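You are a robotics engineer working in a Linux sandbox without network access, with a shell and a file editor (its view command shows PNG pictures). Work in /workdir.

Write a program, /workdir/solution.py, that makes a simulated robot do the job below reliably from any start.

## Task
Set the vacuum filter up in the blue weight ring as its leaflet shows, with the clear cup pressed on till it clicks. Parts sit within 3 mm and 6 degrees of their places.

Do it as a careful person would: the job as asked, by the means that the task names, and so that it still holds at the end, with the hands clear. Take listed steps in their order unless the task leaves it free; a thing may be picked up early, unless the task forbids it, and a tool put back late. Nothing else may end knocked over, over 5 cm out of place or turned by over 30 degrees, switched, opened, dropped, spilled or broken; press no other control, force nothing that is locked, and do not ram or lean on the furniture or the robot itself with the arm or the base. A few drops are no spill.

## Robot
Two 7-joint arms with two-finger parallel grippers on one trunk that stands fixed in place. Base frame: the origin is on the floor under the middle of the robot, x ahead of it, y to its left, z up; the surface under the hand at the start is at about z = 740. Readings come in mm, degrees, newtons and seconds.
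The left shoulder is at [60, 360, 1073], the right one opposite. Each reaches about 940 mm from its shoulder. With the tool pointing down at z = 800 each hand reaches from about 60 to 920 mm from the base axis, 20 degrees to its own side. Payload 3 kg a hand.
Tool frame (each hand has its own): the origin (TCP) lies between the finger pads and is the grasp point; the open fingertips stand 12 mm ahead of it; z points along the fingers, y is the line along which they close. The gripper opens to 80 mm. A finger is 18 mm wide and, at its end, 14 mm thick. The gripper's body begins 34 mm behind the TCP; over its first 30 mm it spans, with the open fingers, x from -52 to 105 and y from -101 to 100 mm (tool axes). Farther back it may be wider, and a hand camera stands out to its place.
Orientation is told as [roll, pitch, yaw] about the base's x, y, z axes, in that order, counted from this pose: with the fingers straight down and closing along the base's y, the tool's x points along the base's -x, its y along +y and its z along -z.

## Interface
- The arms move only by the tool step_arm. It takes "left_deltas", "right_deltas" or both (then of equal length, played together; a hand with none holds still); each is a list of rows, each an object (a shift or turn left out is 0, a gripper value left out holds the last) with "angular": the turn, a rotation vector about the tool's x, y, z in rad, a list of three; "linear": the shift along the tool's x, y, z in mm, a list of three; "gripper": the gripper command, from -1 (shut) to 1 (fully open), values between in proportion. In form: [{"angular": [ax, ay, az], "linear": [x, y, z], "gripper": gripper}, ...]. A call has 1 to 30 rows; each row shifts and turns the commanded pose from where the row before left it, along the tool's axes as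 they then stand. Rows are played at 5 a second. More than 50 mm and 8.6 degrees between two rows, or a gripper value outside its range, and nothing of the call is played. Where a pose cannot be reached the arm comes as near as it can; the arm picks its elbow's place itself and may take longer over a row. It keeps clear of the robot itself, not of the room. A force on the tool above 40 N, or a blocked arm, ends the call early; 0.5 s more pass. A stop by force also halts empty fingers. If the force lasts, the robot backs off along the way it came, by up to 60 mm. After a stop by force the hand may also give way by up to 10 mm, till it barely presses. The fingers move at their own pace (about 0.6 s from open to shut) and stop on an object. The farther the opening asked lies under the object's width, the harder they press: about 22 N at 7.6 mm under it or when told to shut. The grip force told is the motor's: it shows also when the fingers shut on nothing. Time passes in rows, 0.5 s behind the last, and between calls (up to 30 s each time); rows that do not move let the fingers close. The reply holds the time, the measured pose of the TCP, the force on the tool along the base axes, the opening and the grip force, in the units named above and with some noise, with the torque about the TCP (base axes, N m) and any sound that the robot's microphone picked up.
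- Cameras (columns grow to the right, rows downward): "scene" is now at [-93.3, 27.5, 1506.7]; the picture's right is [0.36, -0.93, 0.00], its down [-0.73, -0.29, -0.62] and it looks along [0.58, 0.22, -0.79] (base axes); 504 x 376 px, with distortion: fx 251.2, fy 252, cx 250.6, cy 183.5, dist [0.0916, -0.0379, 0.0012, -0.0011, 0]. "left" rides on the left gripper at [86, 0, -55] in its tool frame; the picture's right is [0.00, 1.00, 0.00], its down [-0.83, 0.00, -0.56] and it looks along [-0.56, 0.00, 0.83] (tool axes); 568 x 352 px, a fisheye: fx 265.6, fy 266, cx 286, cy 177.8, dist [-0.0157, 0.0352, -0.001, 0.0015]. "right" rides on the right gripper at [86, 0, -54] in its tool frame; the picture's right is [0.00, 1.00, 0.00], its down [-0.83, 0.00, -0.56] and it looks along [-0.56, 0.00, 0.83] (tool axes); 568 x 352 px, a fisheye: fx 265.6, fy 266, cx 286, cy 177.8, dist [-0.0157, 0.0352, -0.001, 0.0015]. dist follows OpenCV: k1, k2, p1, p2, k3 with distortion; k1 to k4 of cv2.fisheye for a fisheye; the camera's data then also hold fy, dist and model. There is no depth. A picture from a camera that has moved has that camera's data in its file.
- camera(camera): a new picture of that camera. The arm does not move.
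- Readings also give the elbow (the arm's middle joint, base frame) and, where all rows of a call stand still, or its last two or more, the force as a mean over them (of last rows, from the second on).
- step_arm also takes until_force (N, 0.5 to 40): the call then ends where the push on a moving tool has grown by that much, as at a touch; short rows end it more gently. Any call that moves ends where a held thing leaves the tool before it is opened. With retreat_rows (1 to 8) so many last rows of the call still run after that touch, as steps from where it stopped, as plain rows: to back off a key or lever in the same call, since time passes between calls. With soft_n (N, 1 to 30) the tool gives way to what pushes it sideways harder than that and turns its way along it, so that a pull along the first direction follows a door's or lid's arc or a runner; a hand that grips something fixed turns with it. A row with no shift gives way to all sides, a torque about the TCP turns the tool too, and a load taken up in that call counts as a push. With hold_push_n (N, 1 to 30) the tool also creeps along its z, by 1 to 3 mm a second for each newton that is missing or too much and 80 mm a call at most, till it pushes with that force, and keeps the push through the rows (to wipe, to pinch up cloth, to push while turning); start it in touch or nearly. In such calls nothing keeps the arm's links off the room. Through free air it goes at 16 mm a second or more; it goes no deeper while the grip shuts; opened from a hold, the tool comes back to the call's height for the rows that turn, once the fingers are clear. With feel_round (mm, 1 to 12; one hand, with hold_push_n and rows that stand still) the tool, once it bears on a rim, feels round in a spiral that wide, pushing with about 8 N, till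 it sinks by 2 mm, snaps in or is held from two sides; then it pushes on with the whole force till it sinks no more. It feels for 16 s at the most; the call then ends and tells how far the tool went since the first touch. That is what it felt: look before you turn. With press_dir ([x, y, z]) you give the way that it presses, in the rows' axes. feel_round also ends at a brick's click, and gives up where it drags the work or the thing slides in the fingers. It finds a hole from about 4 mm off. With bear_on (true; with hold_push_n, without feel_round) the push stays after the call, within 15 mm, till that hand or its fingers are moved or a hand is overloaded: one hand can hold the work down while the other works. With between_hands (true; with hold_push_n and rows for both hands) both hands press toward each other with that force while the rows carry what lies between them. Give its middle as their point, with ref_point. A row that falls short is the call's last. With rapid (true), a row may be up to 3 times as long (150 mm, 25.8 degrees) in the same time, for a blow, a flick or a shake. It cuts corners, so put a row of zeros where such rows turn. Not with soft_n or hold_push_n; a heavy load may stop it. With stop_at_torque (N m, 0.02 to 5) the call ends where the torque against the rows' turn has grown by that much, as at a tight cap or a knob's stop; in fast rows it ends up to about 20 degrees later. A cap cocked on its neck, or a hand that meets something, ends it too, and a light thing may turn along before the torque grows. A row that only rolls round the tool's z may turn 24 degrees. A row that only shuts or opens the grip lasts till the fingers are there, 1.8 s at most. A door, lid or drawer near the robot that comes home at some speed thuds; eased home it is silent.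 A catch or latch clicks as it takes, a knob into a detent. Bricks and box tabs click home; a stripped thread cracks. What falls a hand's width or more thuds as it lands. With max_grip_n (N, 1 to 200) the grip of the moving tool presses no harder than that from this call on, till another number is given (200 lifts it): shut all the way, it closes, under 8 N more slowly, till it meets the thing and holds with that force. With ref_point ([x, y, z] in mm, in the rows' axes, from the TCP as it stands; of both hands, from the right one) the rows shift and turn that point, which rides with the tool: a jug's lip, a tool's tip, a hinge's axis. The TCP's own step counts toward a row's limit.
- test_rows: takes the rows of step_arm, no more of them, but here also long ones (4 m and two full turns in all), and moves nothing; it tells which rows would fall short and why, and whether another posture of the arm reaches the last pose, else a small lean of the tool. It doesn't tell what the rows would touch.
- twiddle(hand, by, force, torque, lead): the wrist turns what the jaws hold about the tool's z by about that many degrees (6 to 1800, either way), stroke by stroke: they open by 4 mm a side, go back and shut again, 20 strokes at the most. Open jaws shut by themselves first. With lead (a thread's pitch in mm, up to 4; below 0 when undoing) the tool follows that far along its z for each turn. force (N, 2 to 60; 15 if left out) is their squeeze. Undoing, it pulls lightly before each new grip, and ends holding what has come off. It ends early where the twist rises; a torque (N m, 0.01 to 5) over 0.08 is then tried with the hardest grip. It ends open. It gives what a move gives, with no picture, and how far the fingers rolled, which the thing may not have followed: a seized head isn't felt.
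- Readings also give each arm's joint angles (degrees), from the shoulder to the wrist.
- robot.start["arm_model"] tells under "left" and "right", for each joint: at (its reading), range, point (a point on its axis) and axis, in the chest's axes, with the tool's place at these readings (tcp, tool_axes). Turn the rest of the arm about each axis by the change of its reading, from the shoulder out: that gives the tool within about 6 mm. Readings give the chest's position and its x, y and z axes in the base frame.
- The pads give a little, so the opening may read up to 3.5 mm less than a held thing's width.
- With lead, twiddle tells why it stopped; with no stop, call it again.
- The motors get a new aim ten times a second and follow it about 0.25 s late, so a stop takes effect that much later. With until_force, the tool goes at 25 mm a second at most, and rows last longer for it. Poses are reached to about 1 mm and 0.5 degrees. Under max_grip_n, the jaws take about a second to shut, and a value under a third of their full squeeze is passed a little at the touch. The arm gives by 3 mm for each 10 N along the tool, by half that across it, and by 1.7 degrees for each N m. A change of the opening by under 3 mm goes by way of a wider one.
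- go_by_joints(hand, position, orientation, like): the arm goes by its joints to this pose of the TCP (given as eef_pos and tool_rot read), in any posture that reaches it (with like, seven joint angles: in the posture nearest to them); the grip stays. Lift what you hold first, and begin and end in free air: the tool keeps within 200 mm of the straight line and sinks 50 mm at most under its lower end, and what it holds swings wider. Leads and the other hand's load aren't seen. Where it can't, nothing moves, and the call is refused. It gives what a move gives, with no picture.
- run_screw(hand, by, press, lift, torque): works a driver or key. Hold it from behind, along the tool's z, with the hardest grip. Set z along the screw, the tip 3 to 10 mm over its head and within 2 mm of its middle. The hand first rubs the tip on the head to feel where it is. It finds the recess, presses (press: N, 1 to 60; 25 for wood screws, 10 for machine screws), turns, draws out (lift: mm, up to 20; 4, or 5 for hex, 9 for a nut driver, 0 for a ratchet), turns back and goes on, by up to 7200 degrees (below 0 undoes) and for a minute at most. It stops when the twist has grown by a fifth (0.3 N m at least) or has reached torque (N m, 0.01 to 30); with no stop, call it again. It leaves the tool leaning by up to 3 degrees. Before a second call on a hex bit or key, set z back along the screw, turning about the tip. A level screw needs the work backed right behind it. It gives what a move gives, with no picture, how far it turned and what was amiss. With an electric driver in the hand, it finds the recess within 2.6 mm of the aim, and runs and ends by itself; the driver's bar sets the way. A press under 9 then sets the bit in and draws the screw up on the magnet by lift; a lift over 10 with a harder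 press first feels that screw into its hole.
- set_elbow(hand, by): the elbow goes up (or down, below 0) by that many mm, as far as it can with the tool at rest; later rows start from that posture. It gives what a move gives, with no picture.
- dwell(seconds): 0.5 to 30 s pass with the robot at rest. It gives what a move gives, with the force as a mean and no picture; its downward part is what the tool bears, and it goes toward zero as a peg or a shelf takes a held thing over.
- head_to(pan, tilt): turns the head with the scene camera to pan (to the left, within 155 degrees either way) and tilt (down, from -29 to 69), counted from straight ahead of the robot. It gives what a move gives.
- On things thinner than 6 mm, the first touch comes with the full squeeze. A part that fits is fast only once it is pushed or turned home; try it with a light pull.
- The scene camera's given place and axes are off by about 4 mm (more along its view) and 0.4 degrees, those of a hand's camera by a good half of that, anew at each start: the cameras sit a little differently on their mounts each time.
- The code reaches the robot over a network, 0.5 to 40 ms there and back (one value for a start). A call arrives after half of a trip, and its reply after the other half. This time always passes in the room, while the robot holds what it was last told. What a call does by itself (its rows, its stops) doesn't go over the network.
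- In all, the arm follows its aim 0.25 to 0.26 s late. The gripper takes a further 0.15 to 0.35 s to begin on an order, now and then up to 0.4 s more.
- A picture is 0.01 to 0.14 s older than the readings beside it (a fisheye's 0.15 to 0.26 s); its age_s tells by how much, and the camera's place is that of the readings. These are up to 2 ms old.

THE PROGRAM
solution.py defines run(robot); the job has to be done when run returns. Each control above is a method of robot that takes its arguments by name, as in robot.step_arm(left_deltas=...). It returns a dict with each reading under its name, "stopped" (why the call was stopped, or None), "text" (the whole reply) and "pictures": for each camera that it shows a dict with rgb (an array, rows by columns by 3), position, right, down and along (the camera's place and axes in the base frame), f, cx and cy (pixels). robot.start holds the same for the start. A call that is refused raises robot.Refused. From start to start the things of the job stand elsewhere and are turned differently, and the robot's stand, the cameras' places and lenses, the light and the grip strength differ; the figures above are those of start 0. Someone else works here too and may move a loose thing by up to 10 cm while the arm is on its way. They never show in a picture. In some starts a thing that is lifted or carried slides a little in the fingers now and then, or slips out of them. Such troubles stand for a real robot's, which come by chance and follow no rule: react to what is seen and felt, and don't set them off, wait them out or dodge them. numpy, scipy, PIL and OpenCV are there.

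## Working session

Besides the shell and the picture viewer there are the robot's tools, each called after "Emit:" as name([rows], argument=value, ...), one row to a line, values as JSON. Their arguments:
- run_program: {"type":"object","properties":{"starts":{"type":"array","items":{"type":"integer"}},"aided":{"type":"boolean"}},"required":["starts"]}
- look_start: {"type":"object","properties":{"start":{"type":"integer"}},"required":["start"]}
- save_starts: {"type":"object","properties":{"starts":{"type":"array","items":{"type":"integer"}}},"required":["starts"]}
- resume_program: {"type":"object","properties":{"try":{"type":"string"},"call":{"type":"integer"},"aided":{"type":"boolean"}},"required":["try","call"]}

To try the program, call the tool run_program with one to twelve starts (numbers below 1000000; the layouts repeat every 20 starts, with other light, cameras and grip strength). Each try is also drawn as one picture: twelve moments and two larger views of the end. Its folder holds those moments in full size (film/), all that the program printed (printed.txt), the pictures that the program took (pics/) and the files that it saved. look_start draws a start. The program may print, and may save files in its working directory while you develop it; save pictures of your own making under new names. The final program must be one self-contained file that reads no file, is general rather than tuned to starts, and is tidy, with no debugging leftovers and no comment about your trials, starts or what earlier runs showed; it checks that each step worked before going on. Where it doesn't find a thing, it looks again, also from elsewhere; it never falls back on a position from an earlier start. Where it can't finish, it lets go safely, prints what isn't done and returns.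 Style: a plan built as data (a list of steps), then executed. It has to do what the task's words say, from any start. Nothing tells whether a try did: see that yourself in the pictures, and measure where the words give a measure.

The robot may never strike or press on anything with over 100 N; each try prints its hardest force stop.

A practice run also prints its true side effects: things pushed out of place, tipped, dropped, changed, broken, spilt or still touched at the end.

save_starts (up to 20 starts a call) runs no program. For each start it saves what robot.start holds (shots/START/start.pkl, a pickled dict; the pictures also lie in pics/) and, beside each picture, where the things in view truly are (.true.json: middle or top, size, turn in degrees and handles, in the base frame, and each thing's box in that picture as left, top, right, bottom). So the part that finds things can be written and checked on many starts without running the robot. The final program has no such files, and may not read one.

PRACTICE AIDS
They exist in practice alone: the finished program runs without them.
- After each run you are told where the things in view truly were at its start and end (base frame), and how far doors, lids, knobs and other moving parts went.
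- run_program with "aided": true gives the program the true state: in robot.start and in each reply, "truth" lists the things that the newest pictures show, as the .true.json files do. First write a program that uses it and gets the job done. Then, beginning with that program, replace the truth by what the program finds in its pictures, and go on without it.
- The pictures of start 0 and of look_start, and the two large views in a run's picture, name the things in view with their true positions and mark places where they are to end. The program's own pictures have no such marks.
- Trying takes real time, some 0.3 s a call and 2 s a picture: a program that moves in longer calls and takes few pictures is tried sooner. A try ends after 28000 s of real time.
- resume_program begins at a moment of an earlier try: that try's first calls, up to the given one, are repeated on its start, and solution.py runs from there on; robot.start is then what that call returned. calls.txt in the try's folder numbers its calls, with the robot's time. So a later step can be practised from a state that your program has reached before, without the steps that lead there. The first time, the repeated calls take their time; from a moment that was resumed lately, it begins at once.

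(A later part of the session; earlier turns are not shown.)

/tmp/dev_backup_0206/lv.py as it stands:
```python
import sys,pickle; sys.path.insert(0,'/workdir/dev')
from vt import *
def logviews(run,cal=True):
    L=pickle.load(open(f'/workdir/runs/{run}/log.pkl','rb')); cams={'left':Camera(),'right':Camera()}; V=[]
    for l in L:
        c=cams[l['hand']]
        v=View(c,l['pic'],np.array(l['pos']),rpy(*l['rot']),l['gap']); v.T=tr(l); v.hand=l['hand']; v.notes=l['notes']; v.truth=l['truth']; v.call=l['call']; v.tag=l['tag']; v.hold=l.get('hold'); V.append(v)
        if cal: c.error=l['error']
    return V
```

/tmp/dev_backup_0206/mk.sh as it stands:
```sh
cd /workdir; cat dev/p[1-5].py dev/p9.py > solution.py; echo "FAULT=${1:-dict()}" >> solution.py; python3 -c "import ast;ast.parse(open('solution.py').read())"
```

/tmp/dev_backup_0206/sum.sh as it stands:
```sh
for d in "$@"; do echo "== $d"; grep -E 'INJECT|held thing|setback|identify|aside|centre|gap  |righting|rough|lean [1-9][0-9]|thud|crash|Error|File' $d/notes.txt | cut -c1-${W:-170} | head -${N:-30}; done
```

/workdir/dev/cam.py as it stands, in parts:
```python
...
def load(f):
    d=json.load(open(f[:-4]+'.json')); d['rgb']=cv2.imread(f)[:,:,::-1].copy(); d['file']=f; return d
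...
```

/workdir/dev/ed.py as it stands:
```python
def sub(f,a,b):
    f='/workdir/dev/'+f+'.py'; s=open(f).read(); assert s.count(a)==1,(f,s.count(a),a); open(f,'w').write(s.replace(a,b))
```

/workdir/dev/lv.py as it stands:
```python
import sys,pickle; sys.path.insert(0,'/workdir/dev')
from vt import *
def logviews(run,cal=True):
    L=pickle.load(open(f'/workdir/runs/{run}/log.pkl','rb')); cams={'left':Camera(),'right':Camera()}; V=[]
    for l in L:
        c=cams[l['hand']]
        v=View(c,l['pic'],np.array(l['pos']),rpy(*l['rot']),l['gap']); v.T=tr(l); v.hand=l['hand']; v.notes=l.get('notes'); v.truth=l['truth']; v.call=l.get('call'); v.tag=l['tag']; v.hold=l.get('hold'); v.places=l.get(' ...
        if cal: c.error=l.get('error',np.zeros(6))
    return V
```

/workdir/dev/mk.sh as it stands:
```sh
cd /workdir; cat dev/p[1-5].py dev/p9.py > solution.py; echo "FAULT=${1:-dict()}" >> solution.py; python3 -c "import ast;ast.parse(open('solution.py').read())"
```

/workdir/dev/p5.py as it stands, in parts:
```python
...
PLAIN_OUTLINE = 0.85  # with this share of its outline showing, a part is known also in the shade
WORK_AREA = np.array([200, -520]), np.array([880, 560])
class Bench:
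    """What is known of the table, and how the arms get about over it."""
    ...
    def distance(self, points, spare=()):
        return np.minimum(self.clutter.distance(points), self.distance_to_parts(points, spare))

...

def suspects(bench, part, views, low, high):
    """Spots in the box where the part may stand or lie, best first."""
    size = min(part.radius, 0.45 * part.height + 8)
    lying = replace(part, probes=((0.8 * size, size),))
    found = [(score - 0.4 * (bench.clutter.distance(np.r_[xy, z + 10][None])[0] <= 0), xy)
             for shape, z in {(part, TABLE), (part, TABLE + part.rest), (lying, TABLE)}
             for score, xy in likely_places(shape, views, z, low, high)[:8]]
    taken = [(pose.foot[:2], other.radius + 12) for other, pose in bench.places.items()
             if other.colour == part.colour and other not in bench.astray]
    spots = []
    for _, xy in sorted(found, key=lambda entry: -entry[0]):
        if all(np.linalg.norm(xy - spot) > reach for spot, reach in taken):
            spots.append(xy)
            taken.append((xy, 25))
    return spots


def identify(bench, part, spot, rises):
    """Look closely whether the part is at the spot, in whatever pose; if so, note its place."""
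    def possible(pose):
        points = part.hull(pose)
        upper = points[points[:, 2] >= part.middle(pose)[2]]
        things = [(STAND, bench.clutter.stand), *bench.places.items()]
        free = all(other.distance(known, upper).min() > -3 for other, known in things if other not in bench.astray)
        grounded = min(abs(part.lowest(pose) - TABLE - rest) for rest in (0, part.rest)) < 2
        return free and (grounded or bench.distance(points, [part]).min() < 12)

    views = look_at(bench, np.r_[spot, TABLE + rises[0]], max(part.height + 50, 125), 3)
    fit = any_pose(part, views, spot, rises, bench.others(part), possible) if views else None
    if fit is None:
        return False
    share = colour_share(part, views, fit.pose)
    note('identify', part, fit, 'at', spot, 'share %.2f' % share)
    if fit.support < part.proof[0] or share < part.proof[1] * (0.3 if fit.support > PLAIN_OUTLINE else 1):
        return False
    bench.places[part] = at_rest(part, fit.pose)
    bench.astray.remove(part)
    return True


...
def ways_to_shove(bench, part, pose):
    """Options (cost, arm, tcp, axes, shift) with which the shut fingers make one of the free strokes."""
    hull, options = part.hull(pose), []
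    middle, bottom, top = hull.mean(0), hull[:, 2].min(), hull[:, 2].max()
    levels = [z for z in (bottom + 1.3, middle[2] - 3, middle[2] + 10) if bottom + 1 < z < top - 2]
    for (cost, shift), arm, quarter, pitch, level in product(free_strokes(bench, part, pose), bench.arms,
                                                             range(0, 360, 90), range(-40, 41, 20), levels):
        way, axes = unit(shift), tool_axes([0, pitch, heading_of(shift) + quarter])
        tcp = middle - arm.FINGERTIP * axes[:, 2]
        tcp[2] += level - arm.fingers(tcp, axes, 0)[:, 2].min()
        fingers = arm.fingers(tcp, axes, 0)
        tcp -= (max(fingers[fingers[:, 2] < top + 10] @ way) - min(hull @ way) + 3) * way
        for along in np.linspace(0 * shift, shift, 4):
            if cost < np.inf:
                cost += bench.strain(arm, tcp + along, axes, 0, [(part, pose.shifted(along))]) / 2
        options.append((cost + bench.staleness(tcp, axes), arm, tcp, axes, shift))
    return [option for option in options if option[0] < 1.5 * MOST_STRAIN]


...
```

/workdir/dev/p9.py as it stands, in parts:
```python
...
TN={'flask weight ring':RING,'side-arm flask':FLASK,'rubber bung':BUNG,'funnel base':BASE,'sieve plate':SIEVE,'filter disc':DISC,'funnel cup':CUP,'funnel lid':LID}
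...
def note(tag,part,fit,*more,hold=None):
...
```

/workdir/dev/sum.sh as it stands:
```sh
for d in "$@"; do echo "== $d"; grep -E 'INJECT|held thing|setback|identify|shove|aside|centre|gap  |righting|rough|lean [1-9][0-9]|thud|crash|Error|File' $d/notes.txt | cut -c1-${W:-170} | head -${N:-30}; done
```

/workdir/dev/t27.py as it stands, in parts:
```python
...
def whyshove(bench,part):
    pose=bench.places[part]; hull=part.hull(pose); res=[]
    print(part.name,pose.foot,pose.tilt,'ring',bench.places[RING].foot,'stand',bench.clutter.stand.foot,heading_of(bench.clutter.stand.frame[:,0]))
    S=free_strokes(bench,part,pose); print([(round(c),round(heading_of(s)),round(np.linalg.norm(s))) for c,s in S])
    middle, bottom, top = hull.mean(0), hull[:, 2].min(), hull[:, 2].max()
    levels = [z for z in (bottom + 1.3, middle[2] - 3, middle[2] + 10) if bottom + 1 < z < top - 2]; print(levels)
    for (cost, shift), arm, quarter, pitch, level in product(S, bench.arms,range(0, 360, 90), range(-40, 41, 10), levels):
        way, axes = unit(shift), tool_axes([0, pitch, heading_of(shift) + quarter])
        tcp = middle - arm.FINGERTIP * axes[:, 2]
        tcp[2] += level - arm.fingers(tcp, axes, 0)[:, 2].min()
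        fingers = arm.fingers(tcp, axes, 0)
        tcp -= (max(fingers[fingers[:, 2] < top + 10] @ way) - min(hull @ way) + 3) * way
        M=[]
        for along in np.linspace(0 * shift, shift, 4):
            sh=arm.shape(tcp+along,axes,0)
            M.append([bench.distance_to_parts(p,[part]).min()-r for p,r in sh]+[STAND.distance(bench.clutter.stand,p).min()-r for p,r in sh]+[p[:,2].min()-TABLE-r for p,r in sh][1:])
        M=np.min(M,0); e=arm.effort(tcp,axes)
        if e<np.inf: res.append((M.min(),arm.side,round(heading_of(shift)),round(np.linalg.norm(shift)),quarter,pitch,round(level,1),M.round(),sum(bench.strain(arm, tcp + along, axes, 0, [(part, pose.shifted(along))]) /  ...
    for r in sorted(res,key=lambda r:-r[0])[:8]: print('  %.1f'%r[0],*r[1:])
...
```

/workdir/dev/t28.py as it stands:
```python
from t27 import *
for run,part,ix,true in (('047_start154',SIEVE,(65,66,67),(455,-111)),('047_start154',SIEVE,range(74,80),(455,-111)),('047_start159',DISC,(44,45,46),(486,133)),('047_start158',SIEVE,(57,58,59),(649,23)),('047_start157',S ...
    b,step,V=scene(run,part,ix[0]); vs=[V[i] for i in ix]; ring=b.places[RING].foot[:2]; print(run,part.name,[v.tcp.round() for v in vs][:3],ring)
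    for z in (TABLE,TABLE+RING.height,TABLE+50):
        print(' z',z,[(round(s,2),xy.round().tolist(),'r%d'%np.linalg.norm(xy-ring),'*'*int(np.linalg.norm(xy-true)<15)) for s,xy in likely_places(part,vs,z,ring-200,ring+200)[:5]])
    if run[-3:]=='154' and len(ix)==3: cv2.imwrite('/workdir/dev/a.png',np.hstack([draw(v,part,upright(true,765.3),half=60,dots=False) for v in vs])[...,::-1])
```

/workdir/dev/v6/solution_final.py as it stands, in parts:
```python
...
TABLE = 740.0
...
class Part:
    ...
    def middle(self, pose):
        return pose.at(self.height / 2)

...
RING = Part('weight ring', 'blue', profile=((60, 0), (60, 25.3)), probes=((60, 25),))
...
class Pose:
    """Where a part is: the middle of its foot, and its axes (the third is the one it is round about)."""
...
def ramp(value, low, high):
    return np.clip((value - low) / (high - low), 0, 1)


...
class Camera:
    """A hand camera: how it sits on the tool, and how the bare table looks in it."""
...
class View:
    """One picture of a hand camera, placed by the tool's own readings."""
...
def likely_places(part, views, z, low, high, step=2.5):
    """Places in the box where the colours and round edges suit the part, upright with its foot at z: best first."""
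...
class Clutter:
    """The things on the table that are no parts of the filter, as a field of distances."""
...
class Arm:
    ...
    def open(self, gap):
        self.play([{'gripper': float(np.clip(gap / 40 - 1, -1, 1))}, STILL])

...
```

```bash
cd /workdir/dev; sed -i "s/    for l in L:/    for l in L[:int(os.environ.get('NV',999))]:/" lv.py; NV=82 python3 t28.py
```

```text
047_start154 sieve [array([ 424., -131., 1007.]), array([ 479., -143., 1011.]), array([ 438.,  -77., 1011.])] [ 401.48 -109.36]
 z 740.0 [(0.86, [459.0, -117.0], 'r57', '*'), (0.76, [326.0, 61.0], 'r185', ''), (0.73, [359.0, -132.0], 'r48', ''), (0.63, [421.0, -64.0], 'r49', ''), (0.52, [399.0, -157.0], 'r47', '')]
 z 765.3 [(1.09, [456.0, -109.0], 'r55', '*'), (0.69, [416.0, -67.0], 'r45', ''), (0.63, [396.0, -164.0], 'r55', ''), (0.61, [336.0, 41.0], 'r163', ''), (0.61, [399.0, -284.0], 'r175', '')]
 z 790.0 [(0.93, [321.0, -289.0], 'r196', ''), (0.66, [461.0, -117.0], 'r60', '*'), (0.6, [319.0, 71.0], 'r198', ''), (0.58, [416.0, -67.0], 'r45', ''), (0.56, [394.0, -159.0], 'r50', '')]
047_start154 sieve [array([ 381.,  380., 1071.]), array([ 619.,  381., 1073.]), array([ 622.,  101., 1073.])] [ 401.48 -109.36]
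 z 740.0 [(0.77, [461.0, -124.0], 'r61', '*'), (0.75, [331.0, 51.0], 'r174', ''), (0.69, [386.0, -67.0], 'r45', ''), (0.67, [359.0, -102.0], 'r43', ''), (0.62, [361.0, -139.0], 'r50', '')]
 z 765.3 [(1.17, [454.0, -112.0], 'r52', '*'), (0.72, [384.0, -157.0], 'r50', ''), (0.7, [404.0, -284.0], 'r175', ''), (0.63, [326.0, -297.0], 'r201', ''), (0.63, [359.0, -77.0], 'r53', '')]
 z 790.0 [(0.94, [321.0, -289.0], 'r196', ''), (0.72, [441.0, -82.0], 'r48', ''), (0.59, [396.0, -267.0], 'r157', ''), (0.57, [224.0, -84.0], 'r179', ''), (0.54, [421.0, -159.0], 'r53', '')]
047_start159 filter disc [array([ 446.,  150., 1011.]), array([ 502.,  169., 1010.]), array([ 465.,   98., 1012.])] [442.11  99.1 ]
 z 740.0 [(0.71, [582.0, 137.0], 'r144', ''), (0.63, [297.0, 187.0], 'r169', ''), (0.62, [495.0, 132.0], 'r61', '*'), (0.4, [435.0, 87.0], 'r14', ''), (0.3, [440.0, 152.0], 'r52', '')]
 z 765.3 [(1.02, [487.0, 134.0], 'r57', '*'), (0.65, [392.0, -96.0], 'r201', ''), (0.57, [315.0, 174.0], 'r147', ''), (0.43, [572.0, 137.0], 'r135', ''), (0.41, [437.0, 94.0], 'r7', '')]
 z 790.0 [(0.68, [402.0, -68.0], 'r172', ''), (0.59, [477.0, -93.0], 'r195', ''), (0.56, [482.0, 139.0], 'r56', '*'), (0.46, [587.0, 137.0], 'r149', ''), (0.43, [435.0, -76.0], 'r175', '')]
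047_start158 sieve [array([ 616.,   47., 1009.]), array([ 670.,   62., 1010.]), array([ 632.,   -7., 1011.])] [698.52  89.77]
 z 740.0 [(1.27, [649.0, 22.0], 'r84', '*'), (0.71, [846.0, 242.0], 'r212', ''), (0.65, [674.0, 132.0], 'r49', ''), (0.63, [749.0, 60.0], 'r58', ''), (0.6, [844.0, 25.0], 'r158', '')]
 z 765.3 [(0.82, [644.0, 17.0], 'r91', '*'), (0.8, [826.0, 227.0], 'r187', ''), (0.64, [581.0, -65.0], 'r194', ''), (0.63, [664.0, 120.0], 'r46', ''), (0.56, [501.0, -75.0], 'r257', '')]
 z 790.0 [(0.94, [501.0, -63.0], 'r249', ''), (0.65, [801.0, 217.0], 'r163', ''), (0.59, [826.0, 40.0], 'r136', ''), (0.59, [584.0, -53.0], 'r183', ''), (0.57, [839.0, 15.0], 'r158', '')]
047_start157 sieve [array([ 421.,  130., 1009.]), array([ 477.,  137., 1010.]), array([ 412.,  184., 1011.])] [432.75  88.74]
 z 740.0 [(1.48, [445.0, 171.0], 'r83', '*'), (0.8, [305.0, 24.0], 'r143', ''), (0.79, [408.0, 46.0], 'r49', ''), (0.71, [475.0, 109.0], 'r46', ''), (0.7, [368.0, -61.0], 'r163', '')]
 z 765.3 [(0.87, [440.0, 169.0], 'r80', '*'), (0.73, [415.0, 44.0], 'r48', ''), (0.72, [313.0, 36.0], 'r130', ''), (0.56, [470.0, 104.0], 'r40', ''), (0.53, [375.0, -41.0], 'r142', '')]
 z 790.0 [(0.55, [433.0, 154.0], 'r65', ''), (0.52, [423.0, 51.0], 'r38', ''), (0.51, [243.0, 269.0], 'r261', ''), (0.51, [378.0, 91.0], 'r55', ''), (0.5, [310.0, 66.0], 'r124', '')]
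```

View /workdir/dev/a.png

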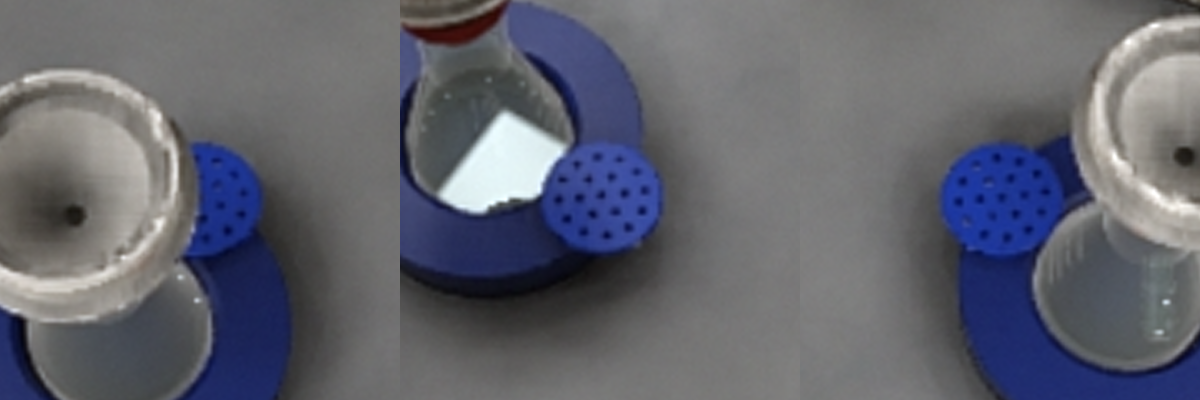

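```bash
cd /workdir/dev; python3 - <<'E'
from ed import sub
s=open('p5.py').read(); a=s.index('def suspects'); b=s.index('def identify'); open('/tmp/old_suspects.py','w').write(s[a:b].replace('def suspects','def old_suspects'))
sub('p5',s[a:b],'''def suspects(bench, part, views, low, high):
    """Spots in the box where the part may stand or lie, best first."""
    def unlikely(xy, z):
        return xy[0] < bench.clutter.front - 20 or bench.distance(np.r_[xy, z + 5.5][None], bench.astray)[0] <= 0

    size = min(part.radius, 0.45 * part.height + 8)
    lying = replace(part, probes=((0.8 * size, size),))
    found = [(score - 0.4 * unlikely(xy, TABLE + rise), xy)
             for shape, rise in {(part, 0), (part, part.rest), (part, RING.height), (lying, 0)}
             for score, xy in likely_places(shape, views, TABLE + rise, low, high)[:8]
             if rise != RING.height or np.linalg.norm(xy - bench.places[RING].foot[:2]) < RING.radius + 5]
    spots = []
    for _, xy in sorted(found, key=lambda entry: -entry[0]):
        if all(np.linalg.norm(xy - spot) > 25 for spot in spots):
            spots.append(xy)
    return spots


''')
sub('p5','''share < part.proof[1] * (0.3 if fit.support > PLAIN_OUTLINE else 1):''','''share < needed:''')
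sub('p5','''    note('identify', part''','''    needed = part.proof[1] * (1 - 0.7 * ramp(fit.support, part.proof[0], PLAIN_OUTLINE))
    note('identify', part''')
sub('p5','range(-40, 41, 20), levels)','range(-40, 41, 10), levels)')
E
cat > t29.py <<'E'
from t27 import *
exec(open('/tmp/old_suspects.py').read())
N={p.name:p for p in TN.values()}
for f in sys.argv[1:]:
    L=pickle.load(open(f,'rb')); cams={'left':Camera(),'right':Camera()}
    def view(i):
        l=L[i]; c=cams[l['hand']]; c.table_rgb=l['table']; c.error=l['error']; return View(c,l['pic'],np.array(l['pos']),rpy(*l['rot']),l['gap'])
    if len(L)<15 or not L[13].get('places'): continue
    ev=[(i,n) for i,l in enumerate(L) for n in l['notes'] if n[0]=='identify']; b=None
    for i,n in ev:
        z=[L[k]['pos'][2] for k in range(i-8,i-2)]
        over=all(abs(v-1071)<8 for v in z); 
        if not all(v>1000 for v in z[3:]): continue
        ix=range(i-8,i-2) if over else range(i-5,i-2); part=N[n[1]]
        T=[t['centre'] for k in range(ix[0],i+1) for t in L[k]['truth'] if TN.get(t['name']) is part]
        if not T: continue
        if b is None: b=Bench(R()); b.places={N[k]:Pose(*q) for k,q in L[13]['places'].items()}; b.clutter=Clutter([view(k) for k in range(6)],b.places)
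        b.places={N[k]:Pose(*q) for k,q in L[ix[0]]['places'].items()}; b.astray={part}
        near=part.middle(b.places[part])[:2]; box=WORK_AREA if over else (near-200,near+200); vs=[view(k) for k in ix]
        r=[next((k for k,s in enumerate(fn(b,part,vs,*box)) if np.abs(s-T[-1][:2]).max()<30),-1) for fn in (old_suspects,suspects)]
        print(f.split('/')[-2],part.name,'all' if over else 'near',np.round(T[-1]),*r,flush=True)
E
export OMP_NUM_THREADS=1 OPENBLAS_NUM_THREADS=1
timeout 500 python3 t29.py ../runs/04[245]*/log.pkl ../runs/03[0-47]*/log.pkl > /tmp/a.txt 2>&1 & timeout 500 python3 t29.py ../runs/047*/log.pkl > /tmp/b.txt 2>&1; wait; cat /tmp/a.txt /tmp/b.txt | grep -c ' 0 0$'; cat /tmp/a.txt /tmp/b.txt | grep -v ' 0 0$'
```

```text
63
032_start110 filter disc near [529. -89. 769.] 1 0
047_start154 sieve near [ 455. -111.  768.] -1 0
047_start154 sieve all [ 455. -111.  768.] -1 0
047_start154 sieve near [ 455. -111.  768.] -1 -1
047_start154 sieve all [ 455. -111.  768.] -1 0
047_start154 sieve near [ 455. -111.  768.] -1 -1
047_start154 sieve all [ 455. -111.  768.] -1 0
047_start154 sieve near [ 455. -111.  768.] -1 -1
047_start154 sieve all [ 455. -111.  768.] -1 0
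047_start154 sieve near [ 455. -111.  768.] -1 -1
047_start154 sieve all [ 455. -111.  768.] -1 0
047_start159 filter disc near [486. 133. 769.] 3 0
047_start159 filter disc all [486. 133. 769.] 4 0
047_start159 filter disc near [486. 133. 769.] 2 0
047_start159 filter disc all [486. 133. 769.] 8 0
047_start159 filter disc near [486. 133. 769.] 1 0
```

```bash
cd /workdir; rm runs/047_start15[469]/log.pkl; sh dev/mk.sh "dict(lay={'bung':.35,'sieve':.8,'filter disc':.5,'lid':.5},seed=3)"
```

```text
(no output)
```

Emit:
run_program(starts=[161,162,164,173,174], aided=true)

```text
start 161: the program ran to its end; ended at 576 s after 416 calls; force stops 0; side effects: none; picture: runs/048_start161/film.png
truly, at the start (base frame, mm): flask weight ring middle [515.0, -54.0, 753.0], turned 176.0 degrees; side-arm flask middle [415.0, 103.0, 792.0], turned -68.0 degrees; rubber bung middle [311.0, -136.0, 751.0], turned 44.0 degrees; funnel base middle [589.0, -205.0, 776.0], turned -73.0 degrees; sieve plate middle [515.0, -228.0, 792.0], turned -73.0 degrees; filter disc middle [443.0, -251.0, 793.0], turned -73.0 degrees; funnel lid middle [340.0, 205.0, 753.0], turned 132.0 degrees; funnel cup middle [332.0, -44.0, 774.0], turned -104.0 degrees; slotted rotor middle [574.0, 280.0, 782.0], turned -90.0 degrees; pump vane middle [522.0, 280.0, 771.0], turned -90.0 degrees; pump vane middle [475.0, 280.0, 771.0], turned -90.0 degrees; rotor stand middle [500.0, 280.0, 753.0], turned -90.0 degrees; shipping label middle [515.0, -450.0, 815.0], turned -90.0 degrees; funnel stand middle [515.0, -228.0, 765.0], turned -73.0 degrees; exhaust poppet middle [426.0, 280.0, 757.0], turned -90.0 degrees; tails jar middle [420.0, -325.0, 761.0], turned -90.0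 degrees
truly, at the end (base frame, mm): flask weight ring middle [515.0, -54.0, 753.0], turned 176.0 degrees; side-arm flask middle [515.0, -57.0, 800.0], turned -80.0 degrees; rubber bung middle [515.0, -54.0, 849.0], turned 57.0 degrees; funnel base middle [516.0, -54.0, 861.0], turned -63.0 degrees; filter disc middle [515.0, -53.0, 891.0], turned -73.0 degrees; funnel lid middle [515.0, -54.0, 956.0], turned 110.0 degrees; funnel cup middle [516.0, -54.0, 916.0], turned -114.0 degrees; shipping label middle [515.0, -450.0, 815.0], turned -90.0 degrees; heads jar middle [390.0, -485.0, 761.0], turned -90.0 degrees; inlet strainer middle [330.0, 490.0, 752.0], turned -90.0 degrees; brass thumb nut middle [395.0, 515.0, 748.0], turned -90.0 degrees; main jar middle [390.0, -405.0, 761.0], turned -90.0 degrees; brass thumb nut middle [395.0, 455.0, 748.0], turned -90.0 degrees; exhaust cap middle [330.0, 410.0, 755.0], turned -90.0 degrees; cold pack middle [305.0, -440.0, 751.0], turned -90.0 degrees; pump block middle [490.0, 470.0, 775.0], turned -90.0 degrees
truly, parts that move: brown carton left wall turns from 90 (shut) to 0 (open) degrees: 2 at the start, 2 to 2 on the way, 2 at the end; brown carton left bottom flap turns from 90 (shut) to 0 (open) degrees: 0 at the start, 0 to 0 on the way, 0 at the end
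Setback: laid by the harness
Setback: the right hand has lost what it held
The vacuum filter is set up.

start 162: the program ran to its end; ended at 677 s after 469 calls; force stops 0; side effects: none; picture: runs/048_start162/film.png
truly, at the start (base frame, mm): flask weight ring middle [514.0, 44.0, 753.0], turned 161.0 degrees; side-arm flask middle [653.0, 114.0, 792.0], turned 119.0 degrees; rubber bung middle [446.0, 236.0, 751.0], turned 96.0 degrees; funnel base middle [620.0, -134.0, 776.0], turned -89.0 degrees; sieve plate middle [542.0, -135.0, 792.0], turned -89.0 degrees; filter disc middle [467.0, -136.0, 793.0], turned -89.0 degrees; funnel lid middle [388.0, -143.0, 753.0], turned 91.0 degrees; funnel cup middle [339.0, 29.0, 774.0], turned 29.0 degrees; tails jar middle [470.0, -275.0, 761.0], turned -90.0 degrees; shipping label middle [565.0, -400.0, 815.0], turned -90.0 degrees; main jar middle [440.0, -355.0, 761.0], turned -90.0 degrees; funnel stand middle [542.0, -135.0, 765.0], turned -89.0 degrees; label feeder middle [591.0, -400.0, 777.0], turned -90.0 degrees; heads jar middle [440.0, -435.0, 761.0], turned -90.0 degrees; cold pack middle [355.0, -390.0, 751.0], turned -90.0 degrees; pump vane middle [525.0, 330.0, 771.0], turned -90.0 degrees
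truly, at the end (base frame, mm): flask weight ring middle [514.0, 44.0, 753.0], turned 160.0 degrees; side-arm flask middle [514.0, 47.0, 800.0], turned 100.0 degrees; rubber bung middle [514.0, 45.0, 849.0], turned 104.0 degrees; funnel base middle [514.0, 44.0, 861.0], turned -79.0 degrees; filter disc middle [514.0, 43.0, 891.0], turned -79.0 degrees; funnel lid middle [513.0, 44.0, 956.0], turned 87.0 degrees; funnel cup middle [514.0, 44.0, 916.0], turned 39.0 degrees; exhaust cap middle [380.0, 460.0, 755.0], turned -90.0 degrees; inlet strainer middle [380.0, 540.0, 752.0], turned -90.0 degrees; heads jar middle [440.0, -435.0, 761.0], turned -90.0 degrees; brass thumb nut middle [445.0, 505.0, 748.0], turned -90.0 degrees; shipping label middle [565.0, -400.0, 815.0], turned -90.0 degrees; drive coupling middle [445.0, 440.0, 750.0], turned -90.0 degrees; brass thumb nut middle [445.0, 565.0, 748.0], turned -90.0 degrees; brown carton left bottom flap middle [378.0, -595.0, 748.0], turned to 0.0 degrees (shut 90.0, open 0.0); cold pack middle [355.0, -390.0, 751.0], turned -90.0 degrees
truly, parts that move: brown carton left bottom flap turns from 90 (shut) to 0 (open) degrees: 0 at the start, 0 to 0 on the way, 0 at the end; brown carton left wall turns from 90 (shut) to 0 (open) degrees: 2 at the start, 2 to 2 on the way, 2 at the end; brown carton front bottom flap turns from 90 (shut) to 0 (open) degrees: 0 at the start, 0 to 0 on the way, 0 at the end
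Setback: the bung is no longer where it was
Setback: laid by the harness
Setback: laid by the harness
The vacuum filter is set up.

start 164: the program ran to its end; ended at 637 s after 439 calls; force stops 0; side effects: none; picture: runs/048_start164/film.png
truly, at the start (base frame, mm): flask weight ring middle [316.0, 45.0, 753.0], turned -24.0 degrees; side-arm flask middle [486.0, 38.0, 792.0], turned 51.0 degrees; rubber bung middle [286.0, -118.0, 751.0], turned -86.0 degrees; funnel base middle [585.0, -111.0, 776.0], turned -84.0 degrees; sieve plate middle [508.0, -119.0, 792.0], turned -84.0 degrees; filter disc middle [433.0, -128.0, 793.0], turned -84.0 degrees; funnel lid middle [360.0, 211.0, 753.0], turned 94.0 degrees; funnel cup middle [619.0, 93.0, 774.0], turned 44.0 degrees; slotted rotor middle [574.0, 330.0, 782.0], turned -90.0 degrees; pump vane middle [522.0, 330.0, 771.0], turned -90.0 degrees; pump vane middle [475.0, 330.0, 771.0], turned -90.0 degrees; rotor stand middle [500.0, 330.0, 753.0], turned -90.0 degrees; exhaust poppet middle [426.0, 330.0, 757.0], turned -90.0 degrees; funnel stand middle [508.0, -119.0, 765.0], turned -84.0 degrees; drive coupling middle [395.0, 440.0, 750.0], turned -90.0 degrees; shipping label middle [515.0, -400.0, 815.0], turned -90.0 degrees
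truly, at the end (base frame, mm): flask weight ring middle [316.0, 45.0, 753.0], turned -24.0 degrees; side-arm flask middle [317.0, 47.0, 800.0], turned 57.0 degrees; rubber bung middle [315.0, 45.0, 849.0], turned -85.0 degrees; funnel base middle [315.0, 44.0, 861.0], turned -76.0 degrees; filter disc middle [315.0, 45.0, 891.0], turned -74.0 degrees; funnel lid middle [315.0, 45.0, 956.0], turned 102.0 degrees; funnel cup middle [315.0, 44.0, 916.0], turned 34.0 degrees; shipping label middle [515.0, -400.0, 815.0], turned -90.0 degrees; heads jar middle [390.0, -435.0, 761.0], turned -90.0 degrees; exhaust cap middle [330.0, 460.0, 755.0], turned -90.0 degrees; brass thumb nut middle [395.0, 505.0, 748.0], turned -90.0 degrees; inlet strainer middle [330.0, 540.0, 752.0], turned -90.0 degrees; drive coupling middle [395.0, 440.0, 750.0], turned -90.0 degrees; brass thumb nut middle [395.0, 565.0, 748.0], turned -90.0 degrees; pump block middle [490.0, 520.0, 775.0], turned -90.0 degrees; brown carton left wall middle [415.0, -595.0, 748.0], turned to 2.0 degrees (shut 90.0, open 0.0)
truly, parts that move: brown carton left wall turns from 90 (shut) to 0 (open) degrees: 2 at the start, 2 to 2 on the way, 2 at the end; brown carton left bottom flap turns from 90 (shut) to 0 (open) degrees: 0 at the start, 0 to 0 on the way, 0 at the end; brown carton front bottom flap turns from 90 (shut) to 0 (open) degrees: 0 at the start, 0 to 0 on the way, 0 at the end
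Setback: laid by the harness
Setback: the lid is no longer where it was
The vacuum filter is set up.

start 173: the program ran to its end; ended at 843 s after 582 calls; force stops 0; side effects: none; picture: runs/048_start173/film.png
truly, at the start (base frame, mm): flask weight ring middle [455.0, -70.0, 753.0], turned 12.0 degrees; side-arm flask middle [632.0, 77.0, 792.0], turned 152.0 degrees; rubber bung middle [445.0, 158.0, 751.0], turned 124.0 degrees; funnel base middle [530.0, -224.0, 776.0], turned -68.0 degrees; sieve plate middle [458.0, -253.0, 792.0], turned -68.0 degrees; filter disc middle [388.0, -281.0, 793.0], turned -68.0 degrees; funnel lid middle [612.0, -89.0, 753.0], turned -106.0 degrees; funnel cup middle [658.0, -188.0, 774.0], turned -53.0 degrees; slotted rotor middle [624.0, 230.0, 782.0], turned -90.0 degrees; funnel stand middle [458.0, -253.0, 765.0], turned -68.0 degrees; tails jar middle [470.0, -375.0, 761.0], turned -90.0 degrees; pump vane middle [572.0, 230.0, 771.0], turned -90.0 degrees; shipping label middle [565.0, -500.0, 815.0], turned -90.0 degrees; pump vane middle [525.0, 230.0, 771.0], turned -90.0 degrees; rotor stand middle [550.0, 230.0, 753.0], turned -90.0 degrees; main jar middle [440.0, -455.0, 761.0], turned -90.0 degrees
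truly, at the end (base frame, mm): flask weight ring middle [455.0, -70.0, 753.0], turned 12.0 degrees; side-arm flask middle [452.0, -68.0, 800.0], turned 142.0 degrees; rubber bung middle [454.0, -70.0, 849.0], turned 86.0 degrees; funnel base middle [454.0, -70.0, 861.0], turned -58.0 degrees; sieve plate middle [455.0, -69.0, 886.0], turned -45.0 degrees; filter disc middle [454.0, -70.0, 891.0], turned -48.0 degrees; funnel lid middle [454.0, -70.0, 956.0], turned 164.0 degrees; funnel cup middle [454.0, -70.0, 916.0], turned -43.0 degrees; shipping label middle [565.0, -500.0, 815.0], turned -90.0 degrees; heads jar middle [440.0, -535.0, 761.0], turned -90.0 degrees; main jar middle [440.0, -455.0, 761.0], turned -90.0 degrees; cold pack middle [355.0, -490.0, 751.0], turned -90.0 degrees; inlet strainer middle [380.0, 440.0, 752.0], turned -90.0 degrees; brass thumb nut middle [445.0, 465.0, 748.0], turned -90.0 degrees; stator cover middle [420.0, 580.0, 750.0], turned -90.0 degrees; brass thumb nut middle [445.0, 405.0, 748.0], turned -90.0 degrees
truly, parts that move: brown carton left bottom flap turns from 90 (shut) to 0 (open) degrees: 0 at the start, 0 to 0 on the way, 0 at the end
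Setback: the bung is no longer where it was
Setback: laid by the harness
Setback: laid by the harness
Setback: the sieve is no longer where it was
Setback: laid by the harness
The vacuum filter is set up.

start 174: the program ran to its end; ended at 1213 s after 824 calls; force stops 0; side effects: none; picture: runs/048_start174/film.png
truly, at the start (base frame, mm): flask weight ring middle [401.0, -110.0, 753.0], turned -115.0 degrees; side-arm flask middle [469.0, 47.0, 792.0], turned 129.0 degrees; rubber bung middle [571.0, -142.0, 751.0], turned -53.0 degrees; funnel base middle [473.0, -267.0, 776.0], turned -81.0 degrees; sieve plate middle [396.0, -278.0, 792.0], turned -81.0 degrees; filter disc middle [322.0, -289.0, 793.0], turned -81.0 degrees; funnel lid middle [648.0, 132.0, 753.0], turned 49.0 degrees; funnel cup middle [329.0, 52.0, 774.0], turned -17.0 degrees; shipping label middle [515.0, -500.0, 815.0], turned -90.0 degrees; slotted rotor middle [574.0, 230.0, 782.0], turned -90.0 degrees; tails jar middle [420.0, -375.0, 761.0], turned -90.0 degrees; label feeder middle [541.0, -500.0, 777.0], turned -90.0 degrees; pump vane middle [522.0, 230.0, 771.0], turned -90.0 degrees; funnel stand middle [396.0, -278.0, 765.0], turned -81.0 degrees; main jar middle [390.0, -455.0, 761.0], turned -90.0 degrees; pump vane middle [475.0, 230.0, 771.0], turned -90.0 degrees
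truly, at the end (base frame, mm): flask weight ring middle [401.0, -109.0, 753.0], turned -115.0 degrees; side-arm flask middle [401.0, -106.0, 800.0], turned 94.0 degrees; rubber bung middle [402.0, -109.0, 849.0], turned 81.0 degrees; funnel base middle [403.0, -108.0, 861.0], turned -71.0 degrees; filter disc middle [402.0, -108.0, 891.0], turned 35.0 degrees; funnel lid middle [402.0, -109.0, 956.0], turned 101.0 degrees; funnel cup middle [403.0, -108.0, 916.0], turned -29.0 degrees; shipping label middle [515.0, -500.0, 815.0], turned -90.0 degrees; heads jar middle [390.0, -535.0, 761.0], turned -90.0 degrees; main jar middle [390.0, -455.0, 761.0], turned -90.0 degrees; brass thumb nut middle [395.0, 465.0, 748.0], turned -90.0 degrees; inlet strainer middle [330.0, 440.0, 752.0], turned -90.0 degrees; cold pack middle [305.0, -490.0, 751.0], turned -90.0 degrees; label feeder middle [541.0, -500.0, 777.0], turned -90.0 degrees; brass thumb nut middle [395.0, 405.0, 748.0], turned -90.0 degrees; tails jar middle [420.0, -375.0, 761.0], turned -90.0 degrees
truly, parts that move: brown carton left wall turns from 90 (shut) to 0 (open) degrees: 2 at the start, 2 to 2 on the way, 2 at the end
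Setback: the left hand has lost what it held
Setback: laid by the harness
Setback: the bung does not go into its place
Setback: the bung does not go into its place
Setback: laid by the harness
Setback: laid by the harness
The vacuum filter is set up.
```

```bash
cd /workdir; N=30 W=150 sh dev/sum.sh runs/048_start173 runs/048_start174 | grep -v 'laid by'; grep -E ' (look|slid|free|down|target) +(bung|flask)' runs/048_start174/notes.txt | cut -c1-215 | sed -n '9,34p'; grep -E 'look +sieve' runs/048_start173/notes.txt
```

```text
== runs/048_start173
  88 v17  grasp    bung        direct_holds left cost 5.6 [ -0.  10. -80.] lean 10 35.5
  96 v19  setback              the bung is no longer where it was
 138 v27  identify bung        sup 0.88/303 foot [374.6 208.7 748.2] tilt 60.0 err [-0.1  0.1 -0.1] ttilt 58 at [361.8 212.5] share 0.97
 139 v27  grasp    bung        direct_holds right cost 7.0 [  0.  40. 166.] lean 20 35.5
   INJECT lay bung [409.8 -38.2 800.1] r 55
 206 v37  identify bung        sup 0.82/307 foot [422.    0.1 748.2] tilt 60.0 err [ 0.7 -0.4 -0.1] ttilt 58 at [409.7   4.5] share 0.79
 207 v37  grasp    bung        direct_holds right cost 11.0 [  0. -30. -21.] lean 30 35.5
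   INJECT lay sieve [524.7 -42.  839.1] r 76
 341 v55  identify sieve       sup 0.78/320 foot [507.4 -49.6 766.1] tilt 1.7 err [-0.6  0.4 -0.1] ttilt 0 at [507.9 -49.4] share 0.99
 342 v55  grasp    sieve       righting_holds left cost 46.1 [  -0.  -40. -154.] lean 40 43
 351 v57  setback              the sieve is no longer where it was
 394 v65  identify sieve       sup 0.96/224 foot [507.5 -49.5 766.7] tilt 1.7 err [-0.5  0.4  0.5] ttilt 0 at [507.4 -49.6] share 0.66
 395 v65  grasp    sieve       righting_holds left cost 47.4 [-0. 60. 15.] lean 60 43
 482 v77  grasp    lid         direct_holds right cost 10.0 [ 0. 20. 30.] lean 20 15
   INJECT lay lid [ 431.5 -139.7  769.8] r 72
 548 v87  identify lid         sup 0.96/402 foot [ 422.  -157.9  740. ] tilt 0.0 err [0.  0.1 0.6] ttilt 0 at [ 422.1 -156.4] share 0.93
 549 v87  grasp    lid         direct_holds right cost 10.8 [ -0. -10.  30.] lean 10 15
== runs/048_start174
   [call 79 t 105] [] stopped in row 2 (left hand): the held thing left the tool; the comman [471.3, 42.8, 887.8] [378.0, -499.3, 1078.9]
  79 v15  setback              the left hand has lost what it held
 118 v23  identify flask       sup 0.55/945 foot [479.9  52.1 740. ] tilt 0.0 err [-0.3 -0.4  0.1] ttilt 0 at [480.9  52.9] share 0.94
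   INJECT lay bung [ 456.9 -103.7  809.6] r 55
 229 v37  identify bung        sup 0.72/315 foot [ 456.7 -103.1  803.4] tilt 179.4 err [-0.4 -0.2 14.9] ttilt 0 at [ 458.6 -102.6] share 0.69
 233 v37  grasp    bung        righting_holds right cost 98.1 [-1. 60. 18.] lean 120 35.5
 253 v39  aside    bung        [500.5  58.2 763.3] tilt 90 [  0. -30. -20.] 95.48872095791873
 285 v45  identify bung        sup 0.95/310 foot [523.8  50.3 757.8] tilt 90.0 err [-0.1  0.1  0.8] ttilt 90 at [509.7  54.8] share 0.99
 286 v45  grasp    bung        direct_holds right cost 8.6 [  0.  40. 161.] lean 50 35.5
 341 v55  setback              the bung does not go into its place
 406 v65  setback              the bung does not go into its place
 424 v67  aside    bung        [499.3  58.8 769.3] tilt 24 [ -0. -30. -20.] 16.775410043713315
 455 v73  identify bung        sup 0.98/305 foot [493.4  59.6 740. ] tilt 0.0 err [ 0.4 -0.4  0.5] ttilt 0 at [495.2  60.7] share 0.99
 566 v85  grasp    filter disc direct_holds right cost 42.8 [ 0. 20.  0.] lean 20 43
   INJECT lay filter disc [476.  -86.  778.2] r 80
 638 v95  identify filter disc sup 0.82/234 foot [481.3 -84.2 742.5] tilt 9.1 err [-0.   0.4  2.4] ttilt 0 at [483.8 -83.9] share 0.31
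 641 v95  grasp    filter disc righting_holds left cost 19.5 [  -5.  -27. -157.] lean 35 43
   INJECT lay lid [ 354.5 -175.8  832. ] r 84
 785 v113 identify lid         sup 0.96/407 foot [ 342.3 -187.   740. ] tilt 0.0 err [ 0.3 -0.   0.6] ttilt 0 at [ 343.4 -186.3] share 0.67
 789 v113 grasp    lid         direct_holds right cost 17.2 [  0.  10. -80.] lean 10 15
 170 v29  look     bung        sup 0.98/133 foot [ 570.6 -142.6  740. ] tilt 0.0 err [-0.4 -0.6  0.5] ttilt 0
 239 v38  look     bung        sup 1.00/112 foot [ 456.4 -102.8  804.5] tilt 177.4 err [-0.2  0.  16.1] ttilt 0
 242 v39  look     bung        sup 1.00/113 foot [ 456.1 -102.6  804.5] tilt 177.1 err [-0.3  0.2 16. ] ttilt 0
 291 v46  look     bung        sup 0.72/109 foot [523.4  50.4 757.8] tilt 90.0 err [-0.4  0.2  0.8] ttilt 90
 294 v47  look     bung        sup 0.84/124 foot [523.5  50.4 757.8] tilt 90.0 err [-0.3  0.2  0.8] ttilt 90
 305 v48  slid     bung        sup 0.84/66 foot [ 402.3 -107.7  870.5] tilt 0.3 err [0.3 0.3 0. ] ttilt 0 holderr [0.3 0.3 0.2] by [ 0.   0.  -0.1]
 305 v48  free     bung        sup 0.88/68 foot [ 402.4 -108.5  870.4] tilt 1.5 err [ 0.5 -0.8 -0.1] ttilt 0 by [ 0.1 -0.8 -0.1] 
 305 v48  target   flask       sup 0.56/227 foot [ 399.6 -103.7  748. ] tilt 0.0 err [-1.6  5.8  0.1] ttilt 0
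 310 v48  down     bung        off [-0.  -0.2 14.2] True clicks 0 force [-0.9, -0.5, 1.7]
 312 v49  slid     bung        sup 0.83/66 foot [ 400.1 -104.3  852.3] tilt 0.2 err [ 0.  -0.2 -0.2] ttilt 0 holderr [ 0.  -0.2 -0.2] by [0. 0. 0.]
 312 v49  free     bung        sup 0.85/68 foot [ 400.2 -105.   852.2] tilt 1.1 err [ 0.2 -1.2 -0.3] ttilt 0 by [ 0.1 -0.7 -0.1] 
 315 v50  slid     bung        sup 0.84/66 foot [ 400.2 -104.5  872.1] tilt 0.2 err [ 0.2 -0.4  0.6] ttilt 0 holderr [ 0.2 -0.4  0.6] by [ 0.  0. -0.]
 315 v50  free     bung        sup 0.88/68 foot [ 400.3 -105.2  872. ] tilt 1.2 err [ 0.3 -1.4  0.5] ttilt 0 by [ 0.1 -0.7 -0.1] USED
 315 v50  target   flask       sup 0.58/225 foot [ 399.7 -103.5  748. ] tilt 0.0 err [-1.4  6.   0.1] ttilt 0
 318 v50  down     bung        off [-1.3  1.  14.4] True clicks 0 force [0.3, -0.2, 0.8]
 320 v51  slid     bung        sup 0.79/68 foot [ 400.1 -103.1  852.3] tilt 0.2 err [ 0.1 -1.1 -0.2] ttilt 1 holderr [ 0.1 -1.1 -0.2] by [0. 0. 0.]
 320 v51  free     bung        sup 0.81/72 foot [ 400.4 -103.7  852.2] tilt 1.0 err [ 0.4 -1.9 -0.3] ttilt 1 by [ 0.3 -0.6 -0.1] USED
 323 v52  slid     bung        sup 0.89/76 foot [ 400.  -105.   871.5] tilt 1.0 err [ 1.  -2.2  0. ] ttilt 1 holderr [ 1.  -2.2  0.1] by [ 0.  0. -0.]
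 323 v52  free     bung        sup 0.91/81 foot [ 400.2 -105.5  871.5] tilt 1.6 err [ 1.2 -2.9 -0. ] ttilt 1 by [ 0.2 -0.5 -0.1] USED
 323 v52  target   flask       sup 0.59/226 foot [ 399.8 -103.2  748. ] tilt 0.0 err [-1.4  6.3  0.1] ttilt 0
 328 v52  down     bung        off [-1.2 -0.3 14.5] True clicks 0 force [0.3, -0.6, -0.6]
 330 v53  slid     bung        sup 0.88/81 foot [ 398.5 -102.2  852.5] tilt 0.1 err [ 0.5 -2.2 -0. ] ttilt 3 holderr [ 0.5 -2.2 -0. ] by [ 0.  0. -0.]
 330 v53  free     bung        sup 0.88/81 foot [ 398.5 -102.3  852.5] tilt 0.2 err [ 0.5 -2.2 -0. ] ttilt 3 by [-0. -0.  0.] USED
 333 v54  slid     bung        sup 0.94/81 foot [ 397.9 -102.8  872.5] tilt 0.2 err [ 0.9 -2.7  0. ] ttilt 3 holderr [ 0.9 -2.7  0.1] by [ 0.  0. -0.]
 333 v54  free     bung        sup 0.93/81 foot [ 397.9 -102.9  872.5] tilt 0.3 err [ 1.  -2.9  0. ] ttilt 3 by [ 0.  -0.2 -0. ] USED
 333 v54  target   flask       sup 0.59/226 foot [ 399.8 -103.9  748. ] tilt 0.0 err [-1.4  5.6  0.1] ttilt 0
 279 v46  look     sieve       sup 0.98/145 foot [ 457.5 -253.4  790. ] tilt 0.0 err [-0.5 -0.4 -0.2] ttilt 0
 282 v47  look     sieve       sup 0.96/146 foot [ 458.1 -252.7  790. ] tilt 0.0 err [ 0.1  0.3 -0.2] ttilt 0
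 348 v56  look     sieve       sup 0.78/148 foot [506.6 -50.4 765.3] tilt 0.0 err [-1.4 -0.4 -0.8] ttilt 0
 351 v57  look     sieve       sup 0.25/121 foot [500.9 -54.6 765.3] tilt 0.0 err [-7.1 -4.6 -0.8] ttilt 0
 401 v66  look     sieve       sup 0.91/164 foot [507.8 -49.1 765.3] tilt 0.0 err [-0.2  0.9 -0.8] ttilt 0
 404 v67  look     sieve       sup 0.85/109 foot [507.9 -49.3 765.3] tilt 0.0 err [-0.1  0.7 -0.8] ttilt 0
```

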